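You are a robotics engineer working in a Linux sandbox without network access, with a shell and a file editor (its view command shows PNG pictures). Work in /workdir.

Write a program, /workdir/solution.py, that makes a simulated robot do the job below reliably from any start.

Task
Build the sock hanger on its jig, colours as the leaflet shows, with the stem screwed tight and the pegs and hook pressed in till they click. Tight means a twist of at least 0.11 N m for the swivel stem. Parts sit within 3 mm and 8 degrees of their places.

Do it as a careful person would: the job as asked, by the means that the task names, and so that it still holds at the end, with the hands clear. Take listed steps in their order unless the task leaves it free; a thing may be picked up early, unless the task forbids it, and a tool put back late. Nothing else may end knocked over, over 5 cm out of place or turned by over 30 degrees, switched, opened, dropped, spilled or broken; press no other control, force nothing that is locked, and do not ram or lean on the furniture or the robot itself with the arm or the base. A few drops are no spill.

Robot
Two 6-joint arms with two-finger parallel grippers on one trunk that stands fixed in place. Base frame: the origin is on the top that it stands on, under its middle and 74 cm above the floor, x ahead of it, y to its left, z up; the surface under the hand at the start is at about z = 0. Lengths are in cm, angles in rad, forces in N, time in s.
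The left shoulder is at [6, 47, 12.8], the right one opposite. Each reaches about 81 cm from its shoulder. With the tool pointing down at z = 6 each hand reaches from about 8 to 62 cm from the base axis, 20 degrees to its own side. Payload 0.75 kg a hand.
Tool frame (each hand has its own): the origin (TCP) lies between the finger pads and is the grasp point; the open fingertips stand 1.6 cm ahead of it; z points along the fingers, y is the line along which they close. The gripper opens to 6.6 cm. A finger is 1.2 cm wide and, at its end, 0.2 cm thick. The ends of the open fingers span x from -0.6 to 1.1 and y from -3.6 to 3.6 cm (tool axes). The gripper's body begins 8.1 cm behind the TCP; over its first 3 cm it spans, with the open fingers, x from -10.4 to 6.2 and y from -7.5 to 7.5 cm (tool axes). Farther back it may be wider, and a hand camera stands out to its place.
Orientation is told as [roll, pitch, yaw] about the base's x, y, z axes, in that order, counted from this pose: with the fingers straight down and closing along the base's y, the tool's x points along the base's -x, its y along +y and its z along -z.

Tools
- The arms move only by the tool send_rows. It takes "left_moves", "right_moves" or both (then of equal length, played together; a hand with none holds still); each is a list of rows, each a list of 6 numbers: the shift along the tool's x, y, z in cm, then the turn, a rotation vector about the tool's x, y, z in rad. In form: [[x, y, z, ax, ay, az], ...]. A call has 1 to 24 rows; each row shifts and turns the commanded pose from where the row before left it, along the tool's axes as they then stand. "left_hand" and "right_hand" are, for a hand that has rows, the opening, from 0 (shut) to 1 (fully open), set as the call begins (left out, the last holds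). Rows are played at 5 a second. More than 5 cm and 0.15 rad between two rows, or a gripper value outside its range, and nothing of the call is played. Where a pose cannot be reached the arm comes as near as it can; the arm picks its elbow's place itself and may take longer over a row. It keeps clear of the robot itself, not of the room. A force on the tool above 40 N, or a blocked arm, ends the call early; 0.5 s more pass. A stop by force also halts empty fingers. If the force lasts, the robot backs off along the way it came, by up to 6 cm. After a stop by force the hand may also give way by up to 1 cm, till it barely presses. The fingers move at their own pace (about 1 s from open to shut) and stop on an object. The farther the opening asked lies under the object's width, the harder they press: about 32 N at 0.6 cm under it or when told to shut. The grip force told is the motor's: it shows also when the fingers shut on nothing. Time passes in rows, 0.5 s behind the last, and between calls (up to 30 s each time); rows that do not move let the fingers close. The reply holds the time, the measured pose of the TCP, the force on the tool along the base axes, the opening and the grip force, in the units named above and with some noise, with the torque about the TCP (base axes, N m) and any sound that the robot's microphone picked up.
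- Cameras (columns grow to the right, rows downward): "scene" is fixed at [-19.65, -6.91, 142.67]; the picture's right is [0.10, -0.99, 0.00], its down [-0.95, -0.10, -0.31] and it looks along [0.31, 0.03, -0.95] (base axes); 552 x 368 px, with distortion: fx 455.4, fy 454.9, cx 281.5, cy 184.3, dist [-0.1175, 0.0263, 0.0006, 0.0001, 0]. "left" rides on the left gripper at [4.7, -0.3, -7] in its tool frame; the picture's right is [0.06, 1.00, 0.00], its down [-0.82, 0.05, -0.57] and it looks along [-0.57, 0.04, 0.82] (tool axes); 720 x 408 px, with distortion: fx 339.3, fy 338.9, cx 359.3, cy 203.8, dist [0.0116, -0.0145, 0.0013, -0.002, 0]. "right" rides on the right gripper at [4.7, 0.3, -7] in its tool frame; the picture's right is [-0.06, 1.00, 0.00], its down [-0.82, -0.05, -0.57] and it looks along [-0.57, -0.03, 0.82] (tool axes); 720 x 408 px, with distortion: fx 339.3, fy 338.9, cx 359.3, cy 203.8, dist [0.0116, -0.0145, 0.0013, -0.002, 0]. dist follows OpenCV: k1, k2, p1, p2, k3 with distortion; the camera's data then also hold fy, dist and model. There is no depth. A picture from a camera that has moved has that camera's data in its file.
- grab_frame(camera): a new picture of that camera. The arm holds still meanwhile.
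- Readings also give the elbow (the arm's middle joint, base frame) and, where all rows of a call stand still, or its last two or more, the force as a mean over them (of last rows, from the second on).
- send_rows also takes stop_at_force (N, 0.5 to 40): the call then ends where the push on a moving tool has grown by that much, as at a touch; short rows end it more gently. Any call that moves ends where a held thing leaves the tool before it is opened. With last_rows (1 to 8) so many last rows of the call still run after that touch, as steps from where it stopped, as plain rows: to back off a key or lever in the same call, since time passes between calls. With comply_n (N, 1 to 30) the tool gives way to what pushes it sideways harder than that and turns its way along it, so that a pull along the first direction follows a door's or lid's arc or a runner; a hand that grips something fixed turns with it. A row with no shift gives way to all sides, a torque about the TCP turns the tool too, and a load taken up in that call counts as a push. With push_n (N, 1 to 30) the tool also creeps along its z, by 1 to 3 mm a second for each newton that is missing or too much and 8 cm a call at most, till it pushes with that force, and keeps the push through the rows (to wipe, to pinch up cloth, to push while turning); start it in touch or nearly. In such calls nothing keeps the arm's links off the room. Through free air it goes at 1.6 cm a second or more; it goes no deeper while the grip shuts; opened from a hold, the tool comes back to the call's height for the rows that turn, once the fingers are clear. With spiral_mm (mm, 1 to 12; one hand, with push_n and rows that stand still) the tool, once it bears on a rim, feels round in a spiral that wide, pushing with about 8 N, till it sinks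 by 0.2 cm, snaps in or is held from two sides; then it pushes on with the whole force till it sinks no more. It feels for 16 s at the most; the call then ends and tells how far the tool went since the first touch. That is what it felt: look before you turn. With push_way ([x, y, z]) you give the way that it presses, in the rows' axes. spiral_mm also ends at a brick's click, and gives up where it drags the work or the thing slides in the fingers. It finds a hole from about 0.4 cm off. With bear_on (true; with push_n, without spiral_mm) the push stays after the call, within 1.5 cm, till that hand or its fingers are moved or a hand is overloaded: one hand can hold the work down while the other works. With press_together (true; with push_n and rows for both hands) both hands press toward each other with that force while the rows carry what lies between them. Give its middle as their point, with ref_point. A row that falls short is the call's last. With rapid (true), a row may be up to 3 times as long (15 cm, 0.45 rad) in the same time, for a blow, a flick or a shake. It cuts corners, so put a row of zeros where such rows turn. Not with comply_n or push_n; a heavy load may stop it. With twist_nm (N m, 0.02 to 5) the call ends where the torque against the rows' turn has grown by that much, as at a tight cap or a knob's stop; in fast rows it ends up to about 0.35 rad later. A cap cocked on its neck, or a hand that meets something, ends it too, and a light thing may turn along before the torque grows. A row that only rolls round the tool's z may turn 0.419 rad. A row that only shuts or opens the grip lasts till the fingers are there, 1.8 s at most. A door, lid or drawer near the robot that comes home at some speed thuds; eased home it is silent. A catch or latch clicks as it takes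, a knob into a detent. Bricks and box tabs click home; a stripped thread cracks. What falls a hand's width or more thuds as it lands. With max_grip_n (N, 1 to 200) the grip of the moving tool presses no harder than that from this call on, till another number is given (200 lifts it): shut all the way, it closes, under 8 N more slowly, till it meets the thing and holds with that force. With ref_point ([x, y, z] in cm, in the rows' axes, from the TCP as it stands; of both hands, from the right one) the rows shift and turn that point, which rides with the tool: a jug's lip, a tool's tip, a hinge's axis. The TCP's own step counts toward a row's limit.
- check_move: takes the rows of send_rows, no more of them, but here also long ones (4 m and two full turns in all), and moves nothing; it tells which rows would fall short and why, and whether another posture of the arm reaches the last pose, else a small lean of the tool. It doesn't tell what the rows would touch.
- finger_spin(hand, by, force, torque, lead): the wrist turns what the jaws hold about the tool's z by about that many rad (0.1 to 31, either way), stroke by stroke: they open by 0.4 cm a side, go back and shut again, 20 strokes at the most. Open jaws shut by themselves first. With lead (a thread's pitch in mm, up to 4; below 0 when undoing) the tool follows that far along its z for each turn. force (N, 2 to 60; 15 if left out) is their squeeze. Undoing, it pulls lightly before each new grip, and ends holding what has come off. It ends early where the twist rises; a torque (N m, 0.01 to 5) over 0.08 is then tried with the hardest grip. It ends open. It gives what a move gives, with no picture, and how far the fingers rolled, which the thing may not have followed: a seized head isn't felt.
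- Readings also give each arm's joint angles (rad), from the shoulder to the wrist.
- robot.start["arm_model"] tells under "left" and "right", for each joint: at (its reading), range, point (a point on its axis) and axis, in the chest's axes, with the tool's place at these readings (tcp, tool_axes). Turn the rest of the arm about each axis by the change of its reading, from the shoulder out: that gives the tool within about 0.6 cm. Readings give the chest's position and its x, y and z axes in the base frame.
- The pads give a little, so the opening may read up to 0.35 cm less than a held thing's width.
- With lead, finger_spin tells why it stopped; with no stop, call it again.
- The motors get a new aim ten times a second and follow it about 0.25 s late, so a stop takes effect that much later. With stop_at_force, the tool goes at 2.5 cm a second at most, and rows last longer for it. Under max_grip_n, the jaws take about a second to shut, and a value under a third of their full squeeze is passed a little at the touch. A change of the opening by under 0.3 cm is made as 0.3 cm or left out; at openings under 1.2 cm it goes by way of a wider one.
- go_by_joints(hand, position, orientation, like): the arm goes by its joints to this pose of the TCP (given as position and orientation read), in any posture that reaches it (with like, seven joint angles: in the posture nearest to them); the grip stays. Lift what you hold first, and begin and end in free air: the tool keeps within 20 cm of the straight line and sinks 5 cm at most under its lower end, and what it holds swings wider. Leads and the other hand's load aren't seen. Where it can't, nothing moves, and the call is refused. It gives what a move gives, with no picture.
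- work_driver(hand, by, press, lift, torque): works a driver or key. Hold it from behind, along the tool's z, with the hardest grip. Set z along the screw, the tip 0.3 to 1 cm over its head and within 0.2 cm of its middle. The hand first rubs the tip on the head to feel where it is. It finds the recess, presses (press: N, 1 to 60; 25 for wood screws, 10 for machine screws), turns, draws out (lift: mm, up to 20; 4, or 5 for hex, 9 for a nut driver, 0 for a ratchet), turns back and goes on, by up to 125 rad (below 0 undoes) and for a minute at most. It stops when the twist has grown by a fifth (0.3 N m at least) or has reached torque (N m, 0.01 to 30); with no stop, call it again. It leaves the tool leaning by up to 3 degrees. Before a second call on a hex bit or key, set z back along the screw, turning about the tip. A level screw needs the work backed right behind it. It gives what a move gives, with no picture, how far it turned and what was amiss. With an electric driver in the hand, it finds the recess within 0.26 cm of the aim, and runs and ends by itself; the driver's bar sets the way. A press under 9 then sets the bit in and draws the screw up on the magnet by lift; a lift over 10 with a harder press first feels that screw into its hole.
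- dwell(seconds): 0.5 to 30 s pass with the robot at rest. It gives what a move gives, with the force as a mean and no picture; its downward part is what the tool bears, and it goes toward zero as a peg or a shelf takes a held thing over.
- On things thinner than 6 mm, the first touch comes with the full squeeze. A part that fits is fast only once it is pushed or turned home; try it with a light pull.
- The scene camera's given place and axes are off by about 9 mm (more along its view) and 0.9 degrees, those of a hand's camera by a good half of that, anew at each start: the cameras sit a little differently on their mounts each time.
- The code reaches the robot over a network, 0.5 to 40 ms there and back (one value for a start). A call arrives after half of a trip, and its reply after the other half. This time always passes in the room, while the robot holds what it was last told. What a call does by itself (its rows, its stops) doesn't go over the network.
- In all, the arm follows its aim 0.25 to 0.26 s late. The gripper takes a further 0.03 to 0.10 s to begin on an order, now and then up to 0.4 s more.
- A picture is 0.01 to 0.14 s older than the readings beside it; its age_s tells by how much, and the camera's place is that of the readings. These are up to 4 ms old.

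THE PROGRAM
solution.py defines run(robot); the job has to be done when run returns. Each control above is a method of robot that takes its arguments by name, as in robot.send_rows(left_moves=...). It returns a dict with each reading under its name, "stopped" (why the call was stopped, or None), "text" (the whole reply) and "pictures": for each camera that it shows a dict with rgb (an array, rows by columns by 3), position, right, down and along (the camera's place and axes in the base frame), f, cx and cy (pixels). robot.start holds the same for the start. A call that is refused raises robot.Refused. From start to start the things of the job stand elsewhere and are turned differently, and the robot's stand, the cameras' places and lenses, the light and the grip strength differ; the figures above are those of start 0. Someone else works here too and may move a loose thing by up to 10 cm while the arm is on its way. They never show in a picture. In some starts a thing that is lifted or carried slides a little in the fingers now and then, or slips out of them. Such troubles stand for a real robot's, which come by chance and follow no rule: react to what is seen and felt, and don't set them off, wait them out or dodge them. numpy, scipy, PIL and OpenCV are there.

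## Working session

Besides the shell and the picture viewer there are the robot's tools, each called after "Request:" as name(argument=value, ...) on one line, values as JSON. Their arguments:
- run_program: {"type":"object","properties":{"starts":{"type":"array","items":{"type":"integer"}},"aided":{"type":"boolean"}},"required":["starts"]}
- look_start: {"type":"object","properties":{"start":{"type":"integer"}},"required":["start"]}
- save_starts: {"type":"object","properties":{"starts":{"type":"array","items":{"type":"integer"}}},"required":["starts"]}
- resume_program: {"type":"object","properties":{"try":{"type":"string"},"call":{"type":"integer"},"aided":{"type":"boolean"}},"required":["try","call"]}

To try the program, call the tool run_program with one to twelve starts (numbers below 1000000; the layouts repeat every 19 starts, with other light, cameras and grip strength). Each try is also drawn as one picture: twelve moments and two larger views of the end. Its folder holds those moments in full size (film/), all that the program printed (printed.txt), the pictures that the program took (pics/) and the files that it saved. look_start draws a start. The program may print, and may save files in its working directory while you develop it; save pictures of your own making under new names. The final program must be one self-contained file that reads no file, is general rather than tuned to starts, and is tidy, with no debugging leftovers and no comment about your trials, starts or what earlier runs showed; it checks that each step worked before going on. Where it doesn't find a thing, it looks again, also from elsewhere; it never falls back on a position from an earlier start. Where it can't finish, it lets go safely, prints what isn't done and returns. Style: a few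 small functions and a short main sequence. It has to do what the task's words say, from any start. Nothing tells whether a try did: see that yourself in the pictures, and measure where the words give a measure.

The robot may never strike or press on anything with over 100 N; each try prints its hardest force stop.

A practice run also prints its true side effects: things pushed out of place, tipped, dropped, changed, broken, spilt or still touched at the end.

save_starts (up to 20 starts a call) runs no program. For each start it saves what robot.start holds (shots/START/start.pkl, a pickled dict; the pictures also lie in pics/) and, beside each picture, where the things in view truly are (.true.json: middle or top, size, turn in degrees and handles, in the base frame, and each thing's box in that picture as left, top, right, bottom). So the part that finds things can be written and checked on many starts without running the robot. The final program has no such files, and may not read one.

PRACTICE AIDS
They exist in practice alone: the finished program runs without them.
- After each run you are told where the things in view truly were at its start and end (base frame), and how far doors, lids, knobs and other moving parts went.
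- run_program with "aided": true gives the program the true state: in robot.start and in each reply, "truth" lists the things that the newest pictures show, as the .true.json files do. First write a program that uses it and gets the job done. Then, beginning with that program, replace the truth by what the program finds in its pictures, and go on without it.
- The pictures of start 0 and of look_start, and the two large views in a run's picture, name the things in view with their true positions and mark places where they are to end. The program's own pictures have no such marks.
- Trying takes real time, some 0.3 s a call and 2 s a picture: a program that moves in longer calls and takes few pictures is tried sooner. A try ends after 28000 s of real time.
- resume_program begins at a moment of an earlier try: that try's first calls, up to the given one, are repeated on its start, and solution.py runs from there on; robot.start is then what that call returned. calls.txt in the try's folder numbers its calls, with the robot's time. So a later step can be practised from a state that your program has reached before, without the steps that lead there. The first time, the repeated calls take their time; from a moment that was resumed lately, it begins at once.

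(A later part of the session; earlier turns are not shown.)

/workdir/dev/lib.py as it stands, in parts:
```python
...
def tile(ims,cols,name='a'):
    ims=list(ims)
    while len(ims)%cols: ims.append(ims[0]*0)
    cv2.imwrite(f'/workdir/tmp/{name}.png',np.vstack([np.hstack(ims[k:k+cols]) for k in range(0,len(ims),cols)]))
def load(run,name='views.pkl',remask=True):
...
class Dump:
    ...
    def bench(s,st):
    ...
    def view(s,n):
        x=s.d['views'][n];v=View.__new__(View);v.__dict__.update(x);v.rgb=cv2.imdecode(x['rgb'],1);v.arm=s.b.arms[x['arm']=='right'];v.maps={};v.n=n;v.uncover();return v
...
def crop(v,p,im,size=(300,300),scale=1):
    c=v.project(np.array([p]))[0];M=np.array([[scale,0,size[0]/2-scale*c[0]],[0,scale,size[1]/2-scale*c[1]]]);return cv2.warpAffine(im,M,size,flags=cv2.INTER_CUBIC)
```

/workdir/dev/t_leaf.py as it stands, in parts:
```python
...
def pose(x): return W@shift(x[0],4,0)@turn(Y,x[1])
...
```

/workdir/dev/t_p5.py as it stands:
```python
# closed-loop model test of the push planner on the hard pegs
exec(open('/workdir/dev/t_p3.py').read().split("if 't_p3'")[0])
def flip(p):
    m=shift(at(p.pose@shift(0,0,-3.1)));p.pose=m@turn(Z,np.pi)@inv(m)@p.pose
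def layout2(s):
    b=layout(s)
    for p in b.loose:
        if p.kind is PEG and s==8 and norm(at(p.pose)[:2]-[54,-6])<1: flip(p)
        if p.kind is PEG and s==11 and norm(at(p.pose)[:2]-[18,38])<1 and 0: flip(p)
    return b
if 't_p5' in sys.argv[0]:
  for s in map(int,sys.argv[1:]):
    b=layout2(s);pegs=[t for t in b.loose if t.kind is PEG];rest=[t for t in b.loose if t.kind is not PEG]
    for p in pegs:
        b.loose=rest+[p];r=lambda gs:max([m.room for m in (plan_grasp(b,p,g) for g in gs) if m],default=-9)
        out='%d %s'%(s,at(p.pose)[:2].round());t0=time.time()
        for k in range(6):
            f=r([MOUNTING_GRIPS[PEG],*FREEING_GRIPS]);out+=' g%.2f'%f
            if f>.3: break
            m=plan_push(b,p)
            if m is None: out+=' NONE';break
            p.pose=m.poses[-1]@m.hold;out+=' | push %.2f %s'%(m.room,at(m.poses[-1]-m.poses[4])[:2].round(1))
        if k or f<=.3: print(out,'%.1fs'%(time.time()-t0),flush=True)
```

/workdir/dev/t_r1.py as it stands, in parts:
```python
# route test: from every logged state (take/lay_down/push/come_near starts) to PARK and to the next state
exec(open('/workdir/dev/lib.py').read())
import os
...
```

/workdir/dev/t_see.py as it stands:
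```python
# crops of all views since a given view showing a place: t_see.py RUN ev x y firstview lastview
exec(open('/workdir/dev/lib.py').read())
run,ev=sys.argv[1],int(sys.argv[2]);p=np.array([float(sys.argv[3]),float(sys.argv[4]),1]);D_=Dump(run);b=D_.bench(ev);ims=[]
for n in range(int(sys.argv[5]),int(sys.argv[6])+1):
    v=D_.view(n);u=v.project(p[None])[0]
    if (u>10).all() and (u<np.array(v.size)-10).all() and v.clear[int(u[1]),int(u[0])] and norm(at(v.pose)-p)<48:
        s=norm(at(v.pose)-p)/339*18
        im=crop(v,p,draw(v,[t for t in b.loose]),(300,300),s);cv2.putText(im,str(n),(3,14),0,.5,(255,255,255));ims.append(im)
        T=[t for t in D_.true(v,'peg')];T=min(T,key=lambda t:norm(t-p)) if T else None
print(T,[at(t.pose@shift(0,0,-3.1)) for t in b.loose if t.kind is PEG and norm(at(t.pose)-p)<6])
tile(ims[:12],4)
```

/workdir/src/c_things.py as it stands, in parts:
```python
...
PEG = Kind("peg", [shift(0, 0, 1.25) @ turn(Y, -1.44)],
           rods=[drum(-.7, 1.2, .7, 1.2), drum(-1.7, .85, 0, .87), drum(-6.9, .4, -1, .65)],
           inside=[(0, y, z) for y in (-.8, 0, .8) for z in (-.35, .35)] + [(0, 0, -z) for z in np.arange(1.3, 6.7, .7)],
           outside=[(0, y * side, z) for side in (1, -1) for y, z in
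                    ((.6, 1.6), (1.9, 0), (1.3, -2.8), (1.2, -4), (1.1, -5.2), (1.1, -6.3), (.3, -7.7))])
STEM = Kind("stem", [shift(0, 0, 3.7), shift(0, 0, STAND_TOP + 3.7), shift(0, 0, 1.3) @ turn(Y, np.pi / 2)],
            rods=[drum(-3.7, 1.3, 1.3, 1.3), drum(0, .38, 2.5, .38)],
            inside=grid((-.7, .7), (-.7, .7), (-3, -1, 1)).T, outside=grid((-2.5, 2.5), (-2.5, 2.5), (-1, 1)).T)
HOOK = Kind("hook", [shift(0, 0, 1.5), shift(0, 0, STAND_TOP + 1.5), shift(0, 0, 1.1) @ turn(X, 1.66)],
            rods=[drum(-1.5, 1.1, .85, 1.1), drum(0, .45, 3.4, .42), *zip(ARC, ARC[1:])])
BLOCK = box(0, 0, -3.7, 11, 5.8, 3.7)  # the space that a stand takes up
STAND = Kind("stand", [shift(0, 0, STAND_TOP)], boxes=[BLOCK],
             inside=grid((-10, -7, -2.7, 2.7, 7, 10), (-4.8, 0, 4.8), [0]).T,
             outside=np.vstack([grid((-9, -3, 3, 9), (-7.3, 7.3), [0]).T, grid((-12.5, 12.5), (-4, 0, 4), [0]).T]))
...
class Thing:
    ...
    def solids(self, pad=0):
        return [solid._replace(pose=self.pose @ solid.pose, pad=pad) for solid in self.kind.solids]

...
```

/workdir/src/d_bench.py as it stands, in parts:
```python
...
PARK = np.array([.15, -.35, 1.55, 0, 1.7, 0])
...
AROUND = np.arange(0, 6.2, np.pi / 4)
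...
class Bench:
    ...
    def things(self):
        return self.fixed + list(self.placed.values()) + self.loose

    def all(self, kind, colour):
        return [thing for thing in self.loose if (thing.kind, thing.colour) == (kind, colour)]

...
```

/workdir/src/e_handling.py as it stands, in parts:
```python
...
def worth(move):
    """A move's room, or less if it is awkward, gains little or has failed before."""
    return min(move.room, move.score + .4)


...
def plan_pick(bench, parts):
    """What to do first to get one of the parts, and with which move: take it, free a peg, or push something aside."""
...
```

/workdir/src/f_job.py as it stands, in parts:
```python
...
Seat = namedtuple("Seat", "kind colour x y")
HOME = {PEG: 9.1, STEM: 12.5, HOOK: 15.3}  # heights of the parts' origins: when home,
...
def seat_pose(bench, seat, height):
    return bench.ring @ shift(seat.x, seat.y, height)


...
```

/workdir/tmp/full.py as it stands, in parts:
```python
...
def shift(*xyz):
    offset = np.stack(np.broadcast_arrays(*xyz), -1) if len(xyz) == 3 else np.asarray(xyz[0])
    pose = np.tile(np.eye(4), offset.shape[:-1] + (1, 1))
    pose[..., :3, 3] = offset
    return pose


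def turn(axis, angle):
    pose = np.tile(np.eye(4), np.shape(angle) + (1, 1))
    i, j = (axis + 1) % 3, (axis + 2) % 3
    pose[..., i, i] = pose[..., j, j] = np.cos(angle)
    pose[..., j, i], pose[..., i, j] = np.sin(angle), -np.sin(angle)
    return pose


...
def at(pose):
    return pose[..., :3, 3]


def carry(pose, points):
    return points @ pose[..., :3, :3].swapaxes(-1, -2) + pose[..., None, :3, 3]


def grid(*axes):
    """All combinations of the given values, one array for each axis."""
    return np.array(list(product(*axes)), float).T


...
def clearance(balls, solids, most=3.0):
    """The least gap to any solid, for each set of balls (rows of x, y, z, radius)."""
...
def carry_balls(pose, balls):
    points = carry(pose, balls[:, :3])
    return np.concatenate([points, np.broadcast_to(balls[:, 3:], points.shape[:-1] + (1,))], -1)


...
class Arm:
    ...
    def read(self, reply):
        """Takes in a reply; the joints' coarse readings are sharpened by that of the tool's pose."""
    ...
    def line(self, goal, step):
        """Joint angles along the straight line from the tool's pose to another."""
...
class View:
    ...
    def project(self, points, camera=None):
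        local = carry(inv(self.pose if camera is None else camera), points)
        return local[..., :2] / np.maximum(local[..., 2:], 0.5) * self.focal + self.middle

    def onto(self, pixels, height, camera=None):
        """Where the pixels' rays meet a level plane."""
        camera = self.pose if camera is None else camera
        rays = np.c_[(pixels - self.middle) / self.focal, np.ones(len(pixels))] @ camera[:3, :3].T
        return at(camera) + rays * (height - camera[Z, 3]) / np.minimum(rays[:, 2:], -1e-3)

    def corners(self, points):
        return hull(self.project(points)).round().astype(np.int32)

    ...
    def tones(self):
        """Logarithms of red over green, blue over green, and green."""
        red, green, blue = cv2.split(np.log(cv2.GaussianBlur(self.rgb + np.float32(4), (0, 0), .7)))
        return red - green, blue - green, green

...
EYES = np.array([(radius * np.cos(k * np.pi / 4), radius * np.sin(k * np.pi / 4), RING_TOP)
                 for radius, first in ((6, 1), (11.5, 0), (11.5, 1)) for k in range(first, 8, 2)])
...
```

```bash
cd /workdir && sleep 45; cat tmp/o1; cat > dev/t_p7.py <<'E'
# whole-layout model test from dumped surveys or layouts: t_p7.py RUN:ev | layoutnumber ...
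exec(open('/workdir/dev/t_p6.py').read().split("if 't_p6'")[0])
def play(b,rng):
    out=''
    for k,(x,y,_) in enumerate(EYES):
        s_=Seat(PEG,('red','white','yellow')[k//4],x,y)
        if any(norm([q.x-x,q.y-y])<.1 for q in b.placed): continue
        for n in range(10):
            try: a,m=plan_pick(b,b.all(PEG,s_.colour))
            except Trouble as e: return out+' FAIL '+str(e)
            if a=='take' or a=='free' and m.part.colour==s_.colour:
                if worth(m)<.3: out+=' %s%.2f'%(a,m.room)
                b.loose.remove(m.part);b.placed[s_]=Thing(PEG,'red',seat_pose(b,s_,HOME[PEG]));break
            if a=='free':
                out+=' freeother%.2f'%m.room
                x_,y_,yaw=grid(np.arange(12,56,3),np.arange(-45,46,3),AROUND);R=shift(x_,y_,0)@turn(Z,yaw)@PEG.rests[0]
                R=R[clearance(carry_balls(R,PEG.balls),b.solids())>2.9];m.part.pose=R[np.argmin(norm(at(R)-[20,0,0],axis=1))];continue
            d=at(m.poses[7]-m.poses[4]);out+=' [%s %s %.2f/%.2f %s]'%('DRAG' if m.part.kind is STAND else 'push '+m.part.colour,at(m.part.pose)[:2].round(),m.room,worth(m),d[:2].round(1))
            if m.part.kind is STAND:
                P=m.part.pose;b.dragged[P[1,3]>0]=b.dragged.get(P[1,3]>0,0)+d
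                for t in b.loose:
                    if t.kind in (STEM,HOOK,STAND) and (t.pose[1,3]>b.ring[1,3])==(P[1,3]>b.ring[1,3]): t.pose=shift(d)@t.pose
            else: m.part.pose=m.poses[7]@m.hold
        else: return out+' LOOP'
        out+=' .'
    return out+' OK'
if 't_p7' in sys.argv[0]:
  for a in sys.argv[1:]:
    if ':' in a:
        run,ev=a.split(':');b=Dump(run).bench(int(ev))
        for r in b.arms: r.q=PARK
    else: b=layout2(int(a));b.placed={}
    t0=time.time();print(a,play(b,np.random.default_rng(0)),'%.0fs'%(time.time()-t0),flush=True)
E
export OMP_NUM_THREADS=1; for s in 31 32 33 37 38 46 49; do echo -n "040_start$s:"; grep -m1 "> plan_pick" runs/040_start$s/log.txt | awk '{printf "%s ",$NF}'; done > tmp/evs; cat tmp/evs; (python dev/t_p7.py 0 1 2 3 4 5 6 7 8 9 10 11 > tmp/o1 2>&1 &); python dev/t_p7.py 040_start34:8 040_start35:8 040_start35:202 040_start36:6 $(cat tmp/evs) > tmp/o2 2>&1; sleep 20; cat tmp/o1 tmp/o2
```

```text
5 8 [33. 24.]  | push 0.80/0.80[0.  3.7]SHOVE | take 0.68/0.68 12s
15 11 [43. -8.]  | push 0.71/0.38[2.6 1.2] | push 0.80/0.41[-2.7 -1.6] | push 0.42/-0.01[-2.8 -1.4] | push 0.47/0.18[-2.6 -1.1] | free 0.36/0.36 27s
16 6 [49. 33.]  | push 0.80/0.80[-3.6 -1. ]SHOVE | free 0.80/0.80 3s
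55 11 [ 48. -14.]  | push 0.80/0.80[-1.  -3.6]SHOVE | free 0.80/0.80 6s
59 9 [ 20. -41.]  | push 0.80/0.80[3.7 0. ]SHOVE | free 0.80/0.80 4s
65 2 [ 37. -14.]  | push 0.80/0.80[ 0.  -3.7]SHOVE | take 0.80/0.80 5s
76 6 [ 23. -34.]  | push 0.80/0.80[-1.   3.6]SHOVE | free 0.80/0.80 8s
pushes [67 11  1  0  1] failed 0 of 80
040_start31:8 040_start32:6 040_start33:7 040_start37:6 040_start38:6 040_start46:6 040_start49:8 0  . . . . . . . [push yellow [ 29. -18.] 0.11/0.11 [ 4.8 -0.9]] freeother0.80 [DRAG [ 29. -27.] 0.80/0.80 [0.  3.7]] . . . . [push yellow [ 42. -29.] 0.80/0.80 [4.3 2.9]] . OK 32s
1  . . . . . . [push white [34. 11.] 0.80/0.80 [4.5 2.5]] . freeother0.80 [DRAG [24. 21.] 0.80/0.80 [1.  3.6]] . . . . [DRAG [ 35. -35.] 0.80/0.80 [-1.   3.6]] . OK 32s
2  . . . . . . . . . . . . OK 3s
3  . . . . . . . freeother0.80 [DRAG [35. 32.] 0.80/0.80 [0.  3.7]] . . . . [push yellow [48. 29.] 0.80/0.80 [2.9 1.4]] . OK 21s
4  . . freeother0.61 freeother0.80 [DRAG [ 35. -22.] 0.80/0.80 [ 0.  -3.7]] . FAIL the part was not found 12s
5  . . . . . . . freeother0.80 [push white [30. 34.] 0.80/0.80 [-3.6  3.4]] . . . . . OK 7s
6  . . . . . . . . . . . [DRAG [ 31. -26.] 0.80/0.80 [ 1.  -3.6]] . OK 11s
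7  . . . . . . . . . . [push yellow [26. 17.] 0.80/0.80 [-4.9 -0.4]] . [push yellow [17. 24.] 0.80/0.80 [-4.6 -1.3]] . OK 20s
8  . . . [push red [22. 27.] 0.80/0.80 [-0.1 -4.9]] . . . . . . [push yellow [24. 39.] 0.80/0.64 [4.4 1.8]] . [DRAG [ 45. -18.] 0.80/0.80 [ 0.  -3.7]] . . OK 40s
9  . . . . . . . . . . . [DRAG [ 35. -36.] 0.80/0.80 [0.  3.7]] . OK 11s
10  . . . . . . . . . . . . OK 3s
11  . . [DRAG [31. 33.] 0.80/0.80 [ 3.2 -1.9]] . FAIL the part was not found 5s
040_start34:8  . . . FAIL the part was not found 0s
040_start35:8  . . . . . . . freeother0.80 [DRAG [39. 36.] 0.80/0.80 [-1.  -3.6]] . . . . FAIL the part was not found 18s
040_start35:202  [DRAG [ 44. -24.] 0.80/0.80 [-3.7  0. ]] . OK 7s
040_start36:6  . . . . . . [push white [48. 36.] 0.80/0.80 [ 5.2 -0.1]] . freeother0.80 [DRAG [35. 32.] 0.80/0.80 [0.  3.7]] . . . . [DRAG [ 30. -21.] 0.80/0.80 [-3.7  0. ]] . OK 49s
040_start31:8  . freeother0.60 [push red [54. 25.] 0.80/0.80 [ 2.5 -1.5]] . [push red [ 37. -40.] 0.69/0.69 [ 2.3 -1.5]] . freeother0.80 [DRAG [41. 25.] 0.80/0.80 [-3.2  1.9]] . . . . . . . . . OK 54s
040_start32:6  . . . [push red [ 45. -36.] 0.80/0.80 [ 5.1 -0.8]] . . . . freeother0.80 [push white [26. 40.] 0.80/0.80 [4.8 0.7]] . . . . . OK 13s
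040_start33:7  . . . . . . . . . . [push yellow [ 19. -21.] 0.80/0.80 [-0.4  5. ]] . [push yellow [47. 36.] 0.80/0.80 [ 0.8 -4.9]] . OK 27s
040_start37:6  . . . . . . . . . . [push yellow [ 21. -27.] 0.80/0.80 [-2.9 -4.2]] . [DRAG [34. 19.] 0.80/0.80 [0.  3.7]] . OK 38s
040_start38:6  . . . . . . . [push yellow [ 29. -18.] 0.45/0.39 [ 2.8 -0.6]] freeother0.44 [DRAG [ 29. -27.] 0.80/0.80 [0.  3.7]] . . . . [push yellow [ 42. -29.] 0.79/0.79 [4.3 2.9]] . OK 32s
040_start46:6  . . . [push red [22. 27.] 0.78/0.78 [-0.1 -5.2]] . . . . . . . [DRAG [35. 31.] 0.80/0.80 [ 0.  -3.7]] . [DRAG [ 45. -18.] 0.80/0.80 [ 0.  -3.7]] . OK 29s
040_start49:8  . . [push red [43. 30.] 0.48/0.48 [1.6 4.5]] . [DRAG [31. 33.] 0.80/0.80 [ 3.2 -1.9]] . . . . [push white [ 33. -14.] 0.63/0.63 [-2.5  2. ]] . . . . [DRAG [34. 31.] 0.80/0.80 [-2.2  5.4]] . OK 28s
```

```bash
cd /workdir && export OMP_NUM_THREADS=1; grep -n "find_things\|> survey" runs/040_start34/log.txt | head -8; python dev/t_see.py 040_start34 8 44.9 30.1 24 80
```

```text
58:> survey  call 56 ev 1
103: > find_things  [view23 view24 view25 view26 view27] call 100 ev 2
104: < find_things 1  cpu 9.1
146: > find_things  [view23 view24 view25 view26 view27] call 141 ev 3
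147: < find_things 1  cpu 10.3
170: > find_things  [view23 view24 view25 view26 view27] call 163 ev 4
171: < find_things 1  cpu 9.5
493: > survey  call 306 ev 62
[44.7  30.21  1.  ] []
```

View /workdir/tmp/a.png

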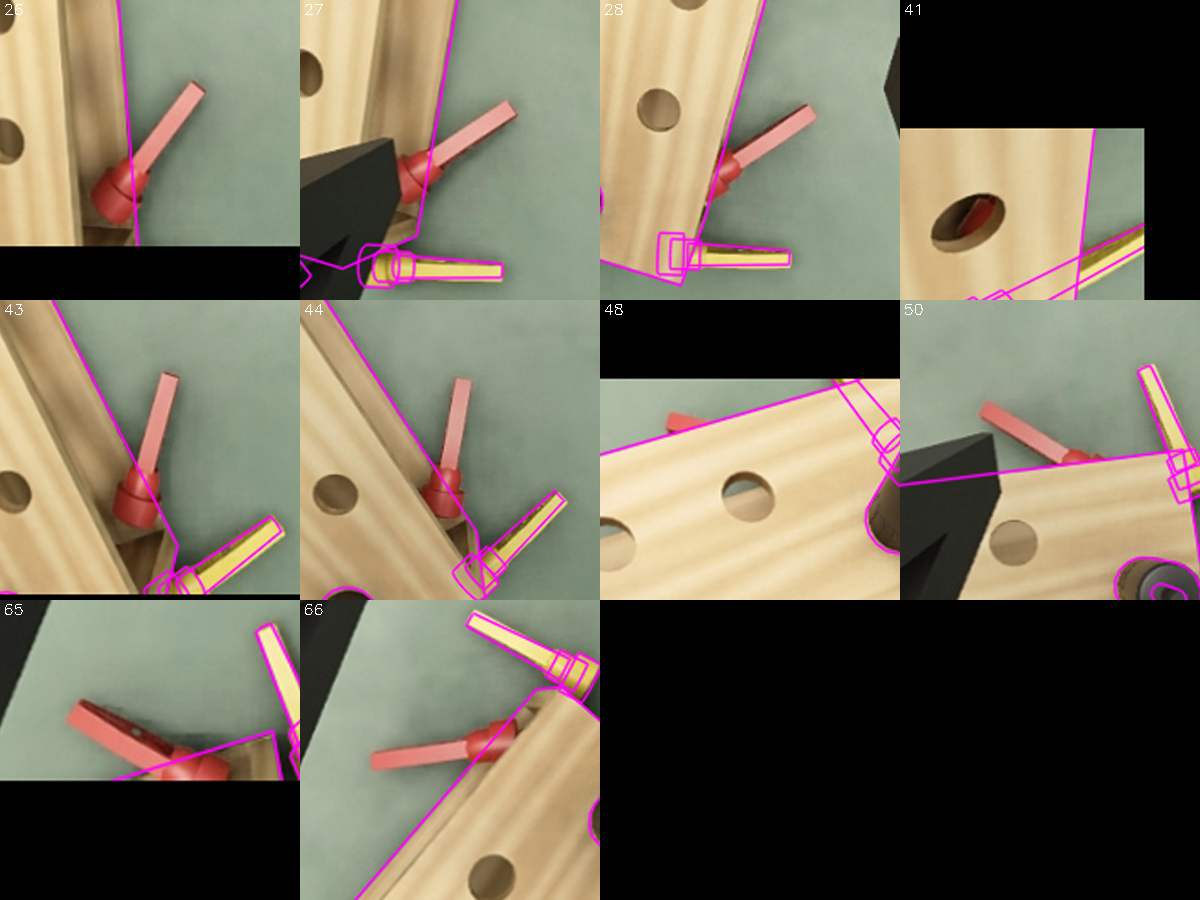

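```bash
cd /workdir && cat > dev/t_tones.py <<'E'
exec(open('/workdir/dev/lib.py').read())
out={}
rng=np.random.default_rng(0)
for run in sys.argv[2:]:
    D_=Dump(run);e=[k for k,E_ in enumerate(D_.ev) if E_['name']=='read_leaflet'][0];first=[E_['view'] for E_ in D_.ev if E_['name']=='survey'][0]
    b=D_.bench(e);L={}
    for n in range(first,D_.ev[e]['view']):
        v=D_.view(n);tones=np.dstack([t-k for t,k in zip(v.tones(),v.arm.table_tone)])
        def mask(ts):
            m=np.zeros_like(v.clear)
            for t in ts:
                for p in t.kind.pieces: cv2.fillConvexPoly(m,v.corners(carry(t.pose,p)),1)
            return m
        er=lambda m,k:cv2.erode(m,np.ones((k,k)));di=lambda m,k:cv2.dilate(m,np.ones((k,k)))
        big=[t for t in b.things() if t.kind is not PEG];pegs=[t for t in b.loose if t.kind is PEG]
        M={c:er(mask(b.all(PEG,c)),3)&~di(mask(big),5) for c in ('red','yellow','white')}
        st=b.all(STAND,'wood');top=np.zeros_like(v.clear)
        for t in st: cv2.fillConvexPoly(top,v.corners(carry(t.pose,grid((-11,11),(-5.8,5.8),[0]).T)),1)
        rest=~di(mask([t for t in b.things() if t.kind is not STAND]),9)
        M['top']=er(top,5)&rest;M['inner']=er(mask(st),5)&~di(top,5)&rest
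        P=v.onto(np.mgrid[:v.size[1],:v.size[0]][::-1].reshape(2,-1).T,0).reshape(v.size[1],v.size[0],3)
        M['table']=(~di(mask(b.things()),13)&1)&((P[...,0]>5)&(P[...,0]<60)&(np.abs(P[...,1])<50))
        for k,m in M.items():
            px=np.argwhere(m&v.clear);px=px[rng.permutation(len(px))[:400]]
            L.setdefault(k,[]).append(np.c_[tones[px[:,0],px[:,1]],v.rgb[px[:,0],px[:,1]]])
    out[run]={k:np.vstack(x) for k,x in L.items()}
pickle.dump(out,open(sys.argv[1],'wb'))
E
export OMP_NUM_THREADS=1; python dev/t_tones.py tmp/tones1.pkl $(ls runs | grep "^034") 036_start0 036_start1 036_start11 & python dev/t_tones.py tmp/tones2.pkl $(ls runs | grep "^040") 036_start3; wait
cat > tmp/p.py <<'E'
exec(open('/workdir/dev/lib.py').read())
T={**pickle.load(open('tmp/tones1.pkl','rb')),**pickle.load(open('tmp/tones2.pkl','rb'))}
C=dict(table=(0,160,0),top=(40,120,200),inner=(0,40,90),white=(200,120,120),red=(0,0,255),yellow=(0,220,220))
ims=[]
for run,L in list(T.items())[:20]:
    im=np.full((300,300,3),255,np.uint8);f=lambda r,b:(int(60+r*130),int(70-b*150))
    for g in np.arange(-1,2,.5): cv2.line(im,f(g,-2),f(g,2),(225,)*3);cv2.line(im,f(-2,g),f(2,g),(225,)*3)
    for k,c in C.items():
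        for r,b in L[k][::max(1,len(L[k])//2500),:2]:
            x,y=f(r,b)
            if 0<=x<300 and 0<=y<300: im[y,x]=c
    cv2.putText(im,run,(150,14),0,.45,(0,0,0));ims.append(im)
tile(ims,5)
E
python tmp/p.py
```

```text
Traceback (most recent call last):
  File "/workdir/dev/t_tones.py", line 5, in <module>
    D_=Dump(run);e=[k for k,E_ in enumerate(D_.ev) if E_['name']=='read_leaflet'][0];first=[E_['view'] for E_ in D_.ev if E_['name']=='survey'][0]
                   ~~~~~~~~~~~~~~~~~~~~~~~~~~~~~~~~~~~~~~~~~~~~~~~~~~~~~~~~~~~~~~^^^
IndexError: list index out of range
Traceback (most recent call last):
  File "/workdir/dev/t_tones.py", line 5, in <module>
    D_=Dump(run);e=[k for k,E_ in enumerate(D_.ev) if E_['name']=='read_leaflet'][0];first=[E_['view'] for E_ in D_.ev if E_['name']=='survey'][0]
                   ~~~~~~~~~~~~~~~~~~~~~~~~~~~~~~~~~~~~~~~~~~~~~~~~~~~~~~~~~~~~~~^^^
IndexError: list index out of range
Traceback (most recent call last):
  File "/workdir/tmp/p.py", line 2, in <module>
    T={**pickle.load(open('tmp/tones1.pkl','rb')),**pickle.load(open('tmp/tones2.pkl','rb'))}
                     ~~~~^^^^^^^^^^^^^^^^^^^^^^^
FileNotFoundError: [Errno 2] No such file or directory: 'tmp/tones1.pkl'
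```

View /workdir/tmp/a.png

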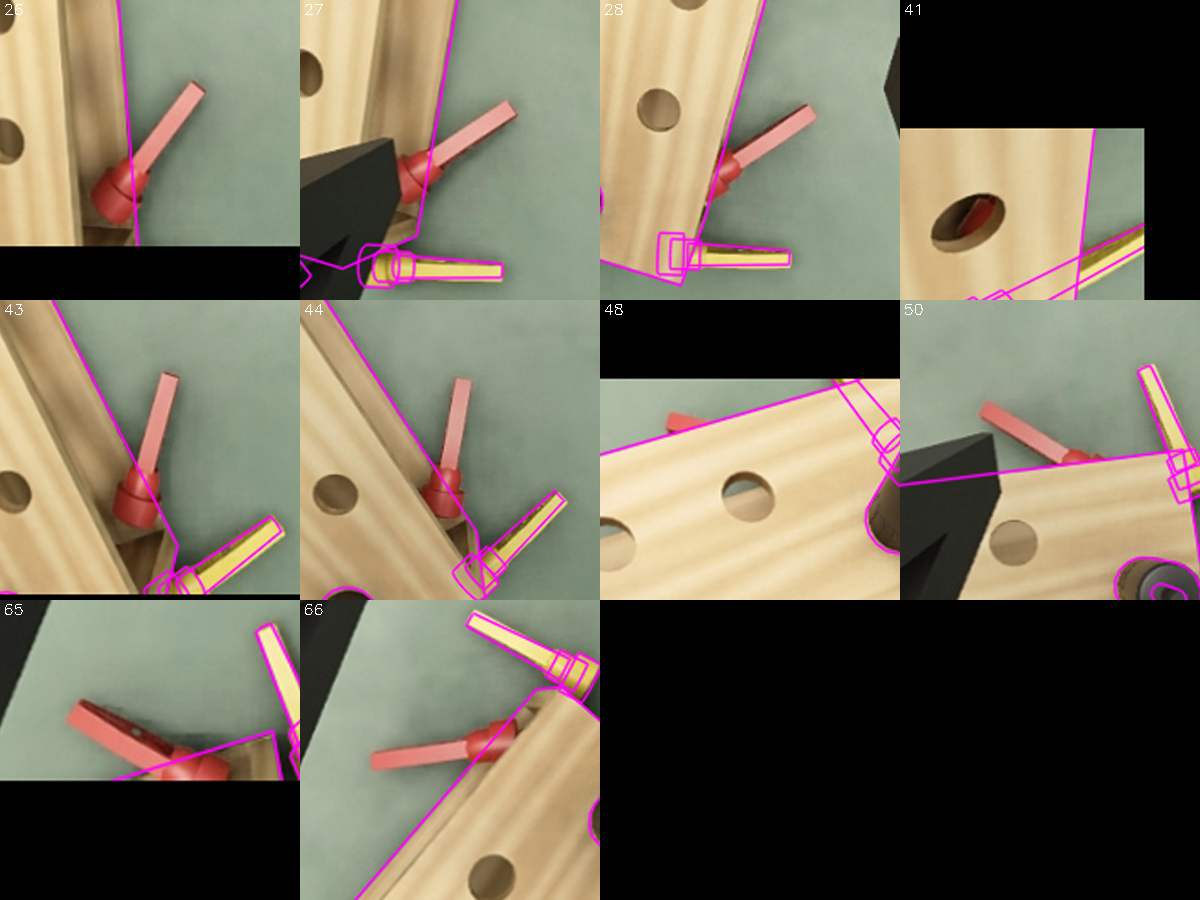

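```bash
cd /workdir && export OMP_NUM_THREADS=1; python dev/t_tones.py tmp/tones1.pkl $(ls runs | grep "^034") 033_start9 032_start5 & python dev/t_tones.py tmp/tones2.pkl $(ls runs | grep "^040"); wait; python tmp/p.py
```

```text
(no output)
```

View /workdir/tmp/a.png

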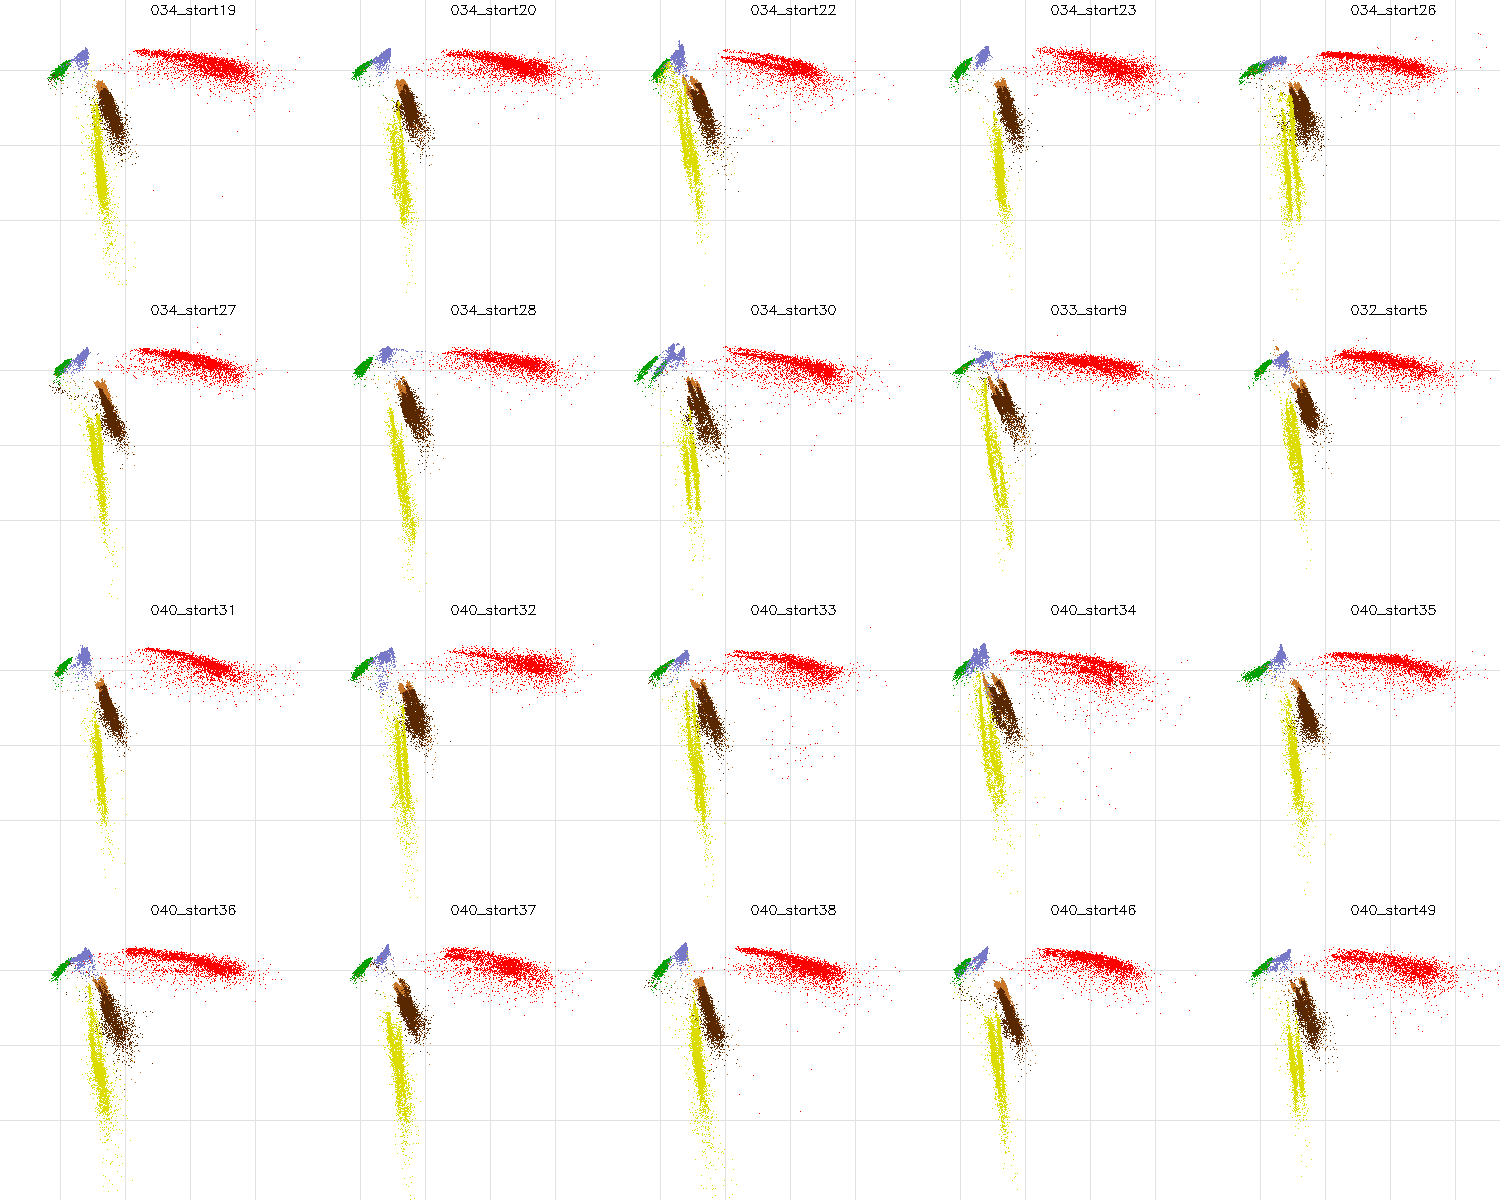

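```bash
cd /workdir && cat > tmp/p.py <<'E'
exec(open('/workdir/dev/lib.py').read())
T={**pickle.load(open('tmp/tones1.pkl','rb')),**pickle.load(open('tmp/tones2.pkl','rb'))}
C=dict(table=(0,160,0),top=(40,120,200),inner=(0,40,90),white=(200,120,120),red=(0,0,255),yellow=(0,220,220))
A={k:np.vstack([L[k] for L in T.values()]) for k in C}
def plot(fx,fy,xr,yr,keys):
    im=np.full((500,600,3),255,np.uint8);f=lambda x,y:(((x-xr[0])/(xr[1]-xr[0])*600).astype(int),((yr[1]-y)/(yr[1]-yr[0])*500).astype(int))
    for g in np.arange(-3,3,.2):
        x,y=f(np.array(g),np.array(g));cv2.line(im,(int(x),0),(int(x),500),(225,)*3);cv2.line(im,(0,int(y)),(600,int(y)),(225,)*3);cv2.putText(im,'%.1f'%g,(int(x),495),0,.35,(0,0,0));cv2.putText(im,'%.1f'%g,(2,int(y)),0,.35,(0,0,0))
    P=np.vstack([np.c_[A[k][::max(1,len(A[k])//12000),:3],np.tile(C[k],(len(A[k][::max(1,len(A[k])//12000)]),1))] for k in keys]);P=P[np.random.permutation(len(P))]
    x,y=f(fx(*P[:,:3].T),fy(*P[:,:3].T));g=(x>=0)&(x<600)&(y>=0)&(y<500);im[y[g],x[g]]=P[g,3:]
    return im
tile([plot(lambda r,b,l:r+.8*b,lambda r,b,l:l,(-.3,1.5),(-2.2,.8),C),plot(lambda r,b,l:-b,lambda r,b,l:l,(-.3,1.3),(-2.2,.8),['table','top','inner','white','yellow']),
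plot(lambda r,b,l:-b-r,lambda r,b,l:l,(-.5,.9),(-2.2,.8),['table','top','inner','white','yellow']),plot(lambda r,b,l:r+b,lambda r,b,l:l,(-.4,.6),(-2.2,.8),['table','top','inner','white'])],2)
E
python tmp/p.py
```

```text
(no output)
```

View /workdir/tmp/a.png

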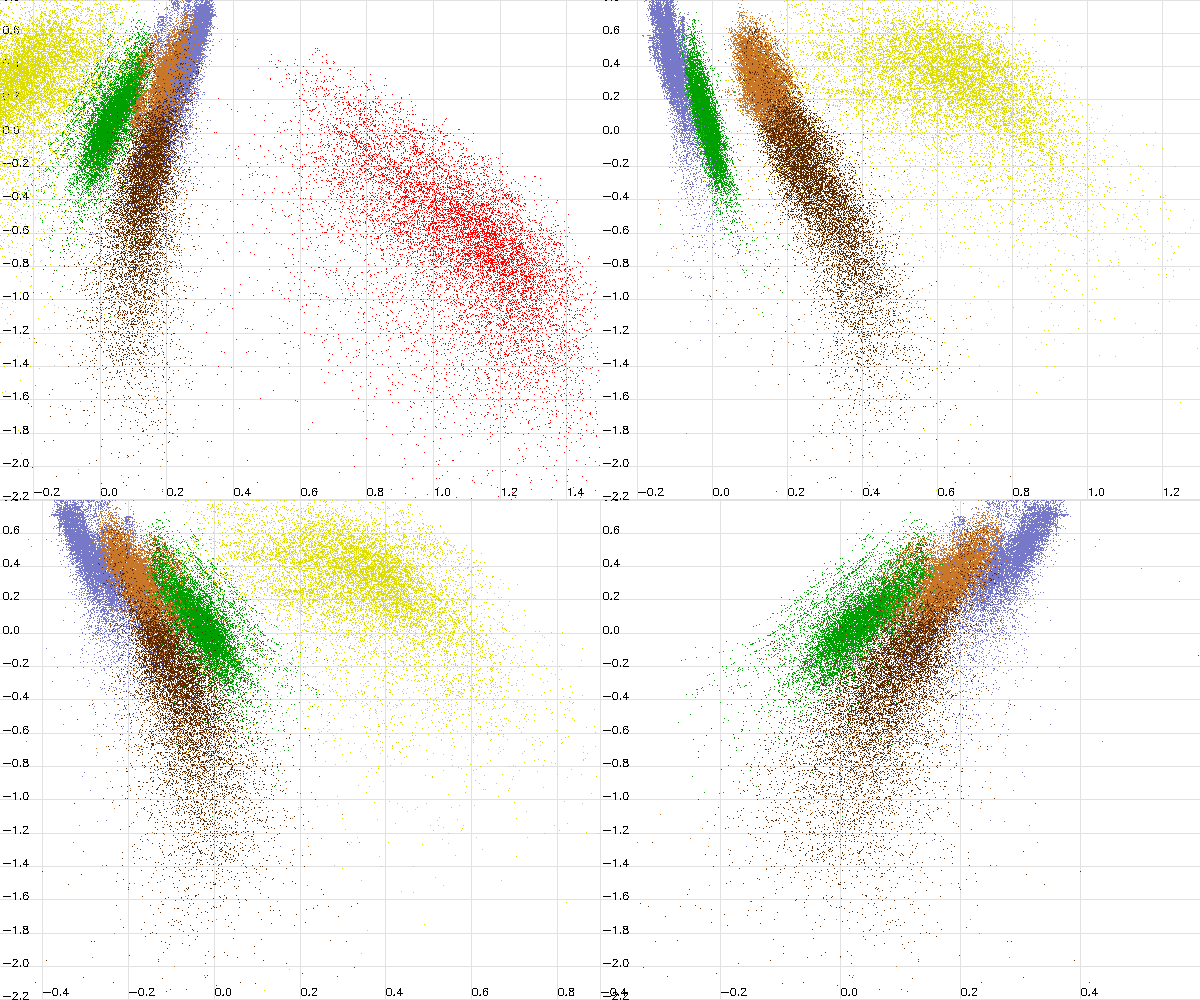

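```bash
cd /workdir && cat > tmp/p.py <<'E'
exec(open('/workdir/dev/lib.py').read())
ims=[];import os
for run in sorted(r for r in os.listdir('runs') if r[:3] in('034','040')):
    D_=Dump(run);e=[k for k,E_ in enumerate(D_.ev) if E_['name']=='read_leaflet'][0];first=[E_['view'] for E_ in D_.ev if E_['name']=='survey'][0]
    b=D_.bench(e)
    for p in b.loose:
        if p.kind is not PEG: continue
        for st in b.all(STAND,'wood'):
            g=clearance(carry_balls(p.pose,PEG.balls)[:,None],[BLOCK._replace(pose=st.pose@BLOCK.pose)],6)
            if g.min()<-.6:
                side=np.sign(at(inv(st.pose)@p.pose@shift(0,0,-3))[1]);mid=at(p.pose@shift(0,0,-3));best_=None
                for n in range(first,D_.ev[e]['view']):
                    v=D_.view(n);u=v.project(mid[None])[0];l=at(inv(st.pose)@v.pose)
                    if (u>50).all() and (u<np.array(v.size)-50).all() and v.clear[int(u[1]),int(u[0])]:
                        s=(l[1]*side-5.8)/l[2]
                        if best_ is None or s>best_[0]: best_=s,v
                if best_:
                    v=best_[1];im=crop(v,mid,v.rgb[...,::-1].copy(),(250,250),norm(at(v.pose)-mid)/339*18);cv2.putText(im,'%s %s %.1f'%(run[9:],p.colour,g.min()),(3,14),0,.5,(255,255,255));ims.append(im)
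print(len(ims));tile(ims[:24],6)
E
OMP_NUM_THREADS=1 python tmp/p.py
```

```text
14
```

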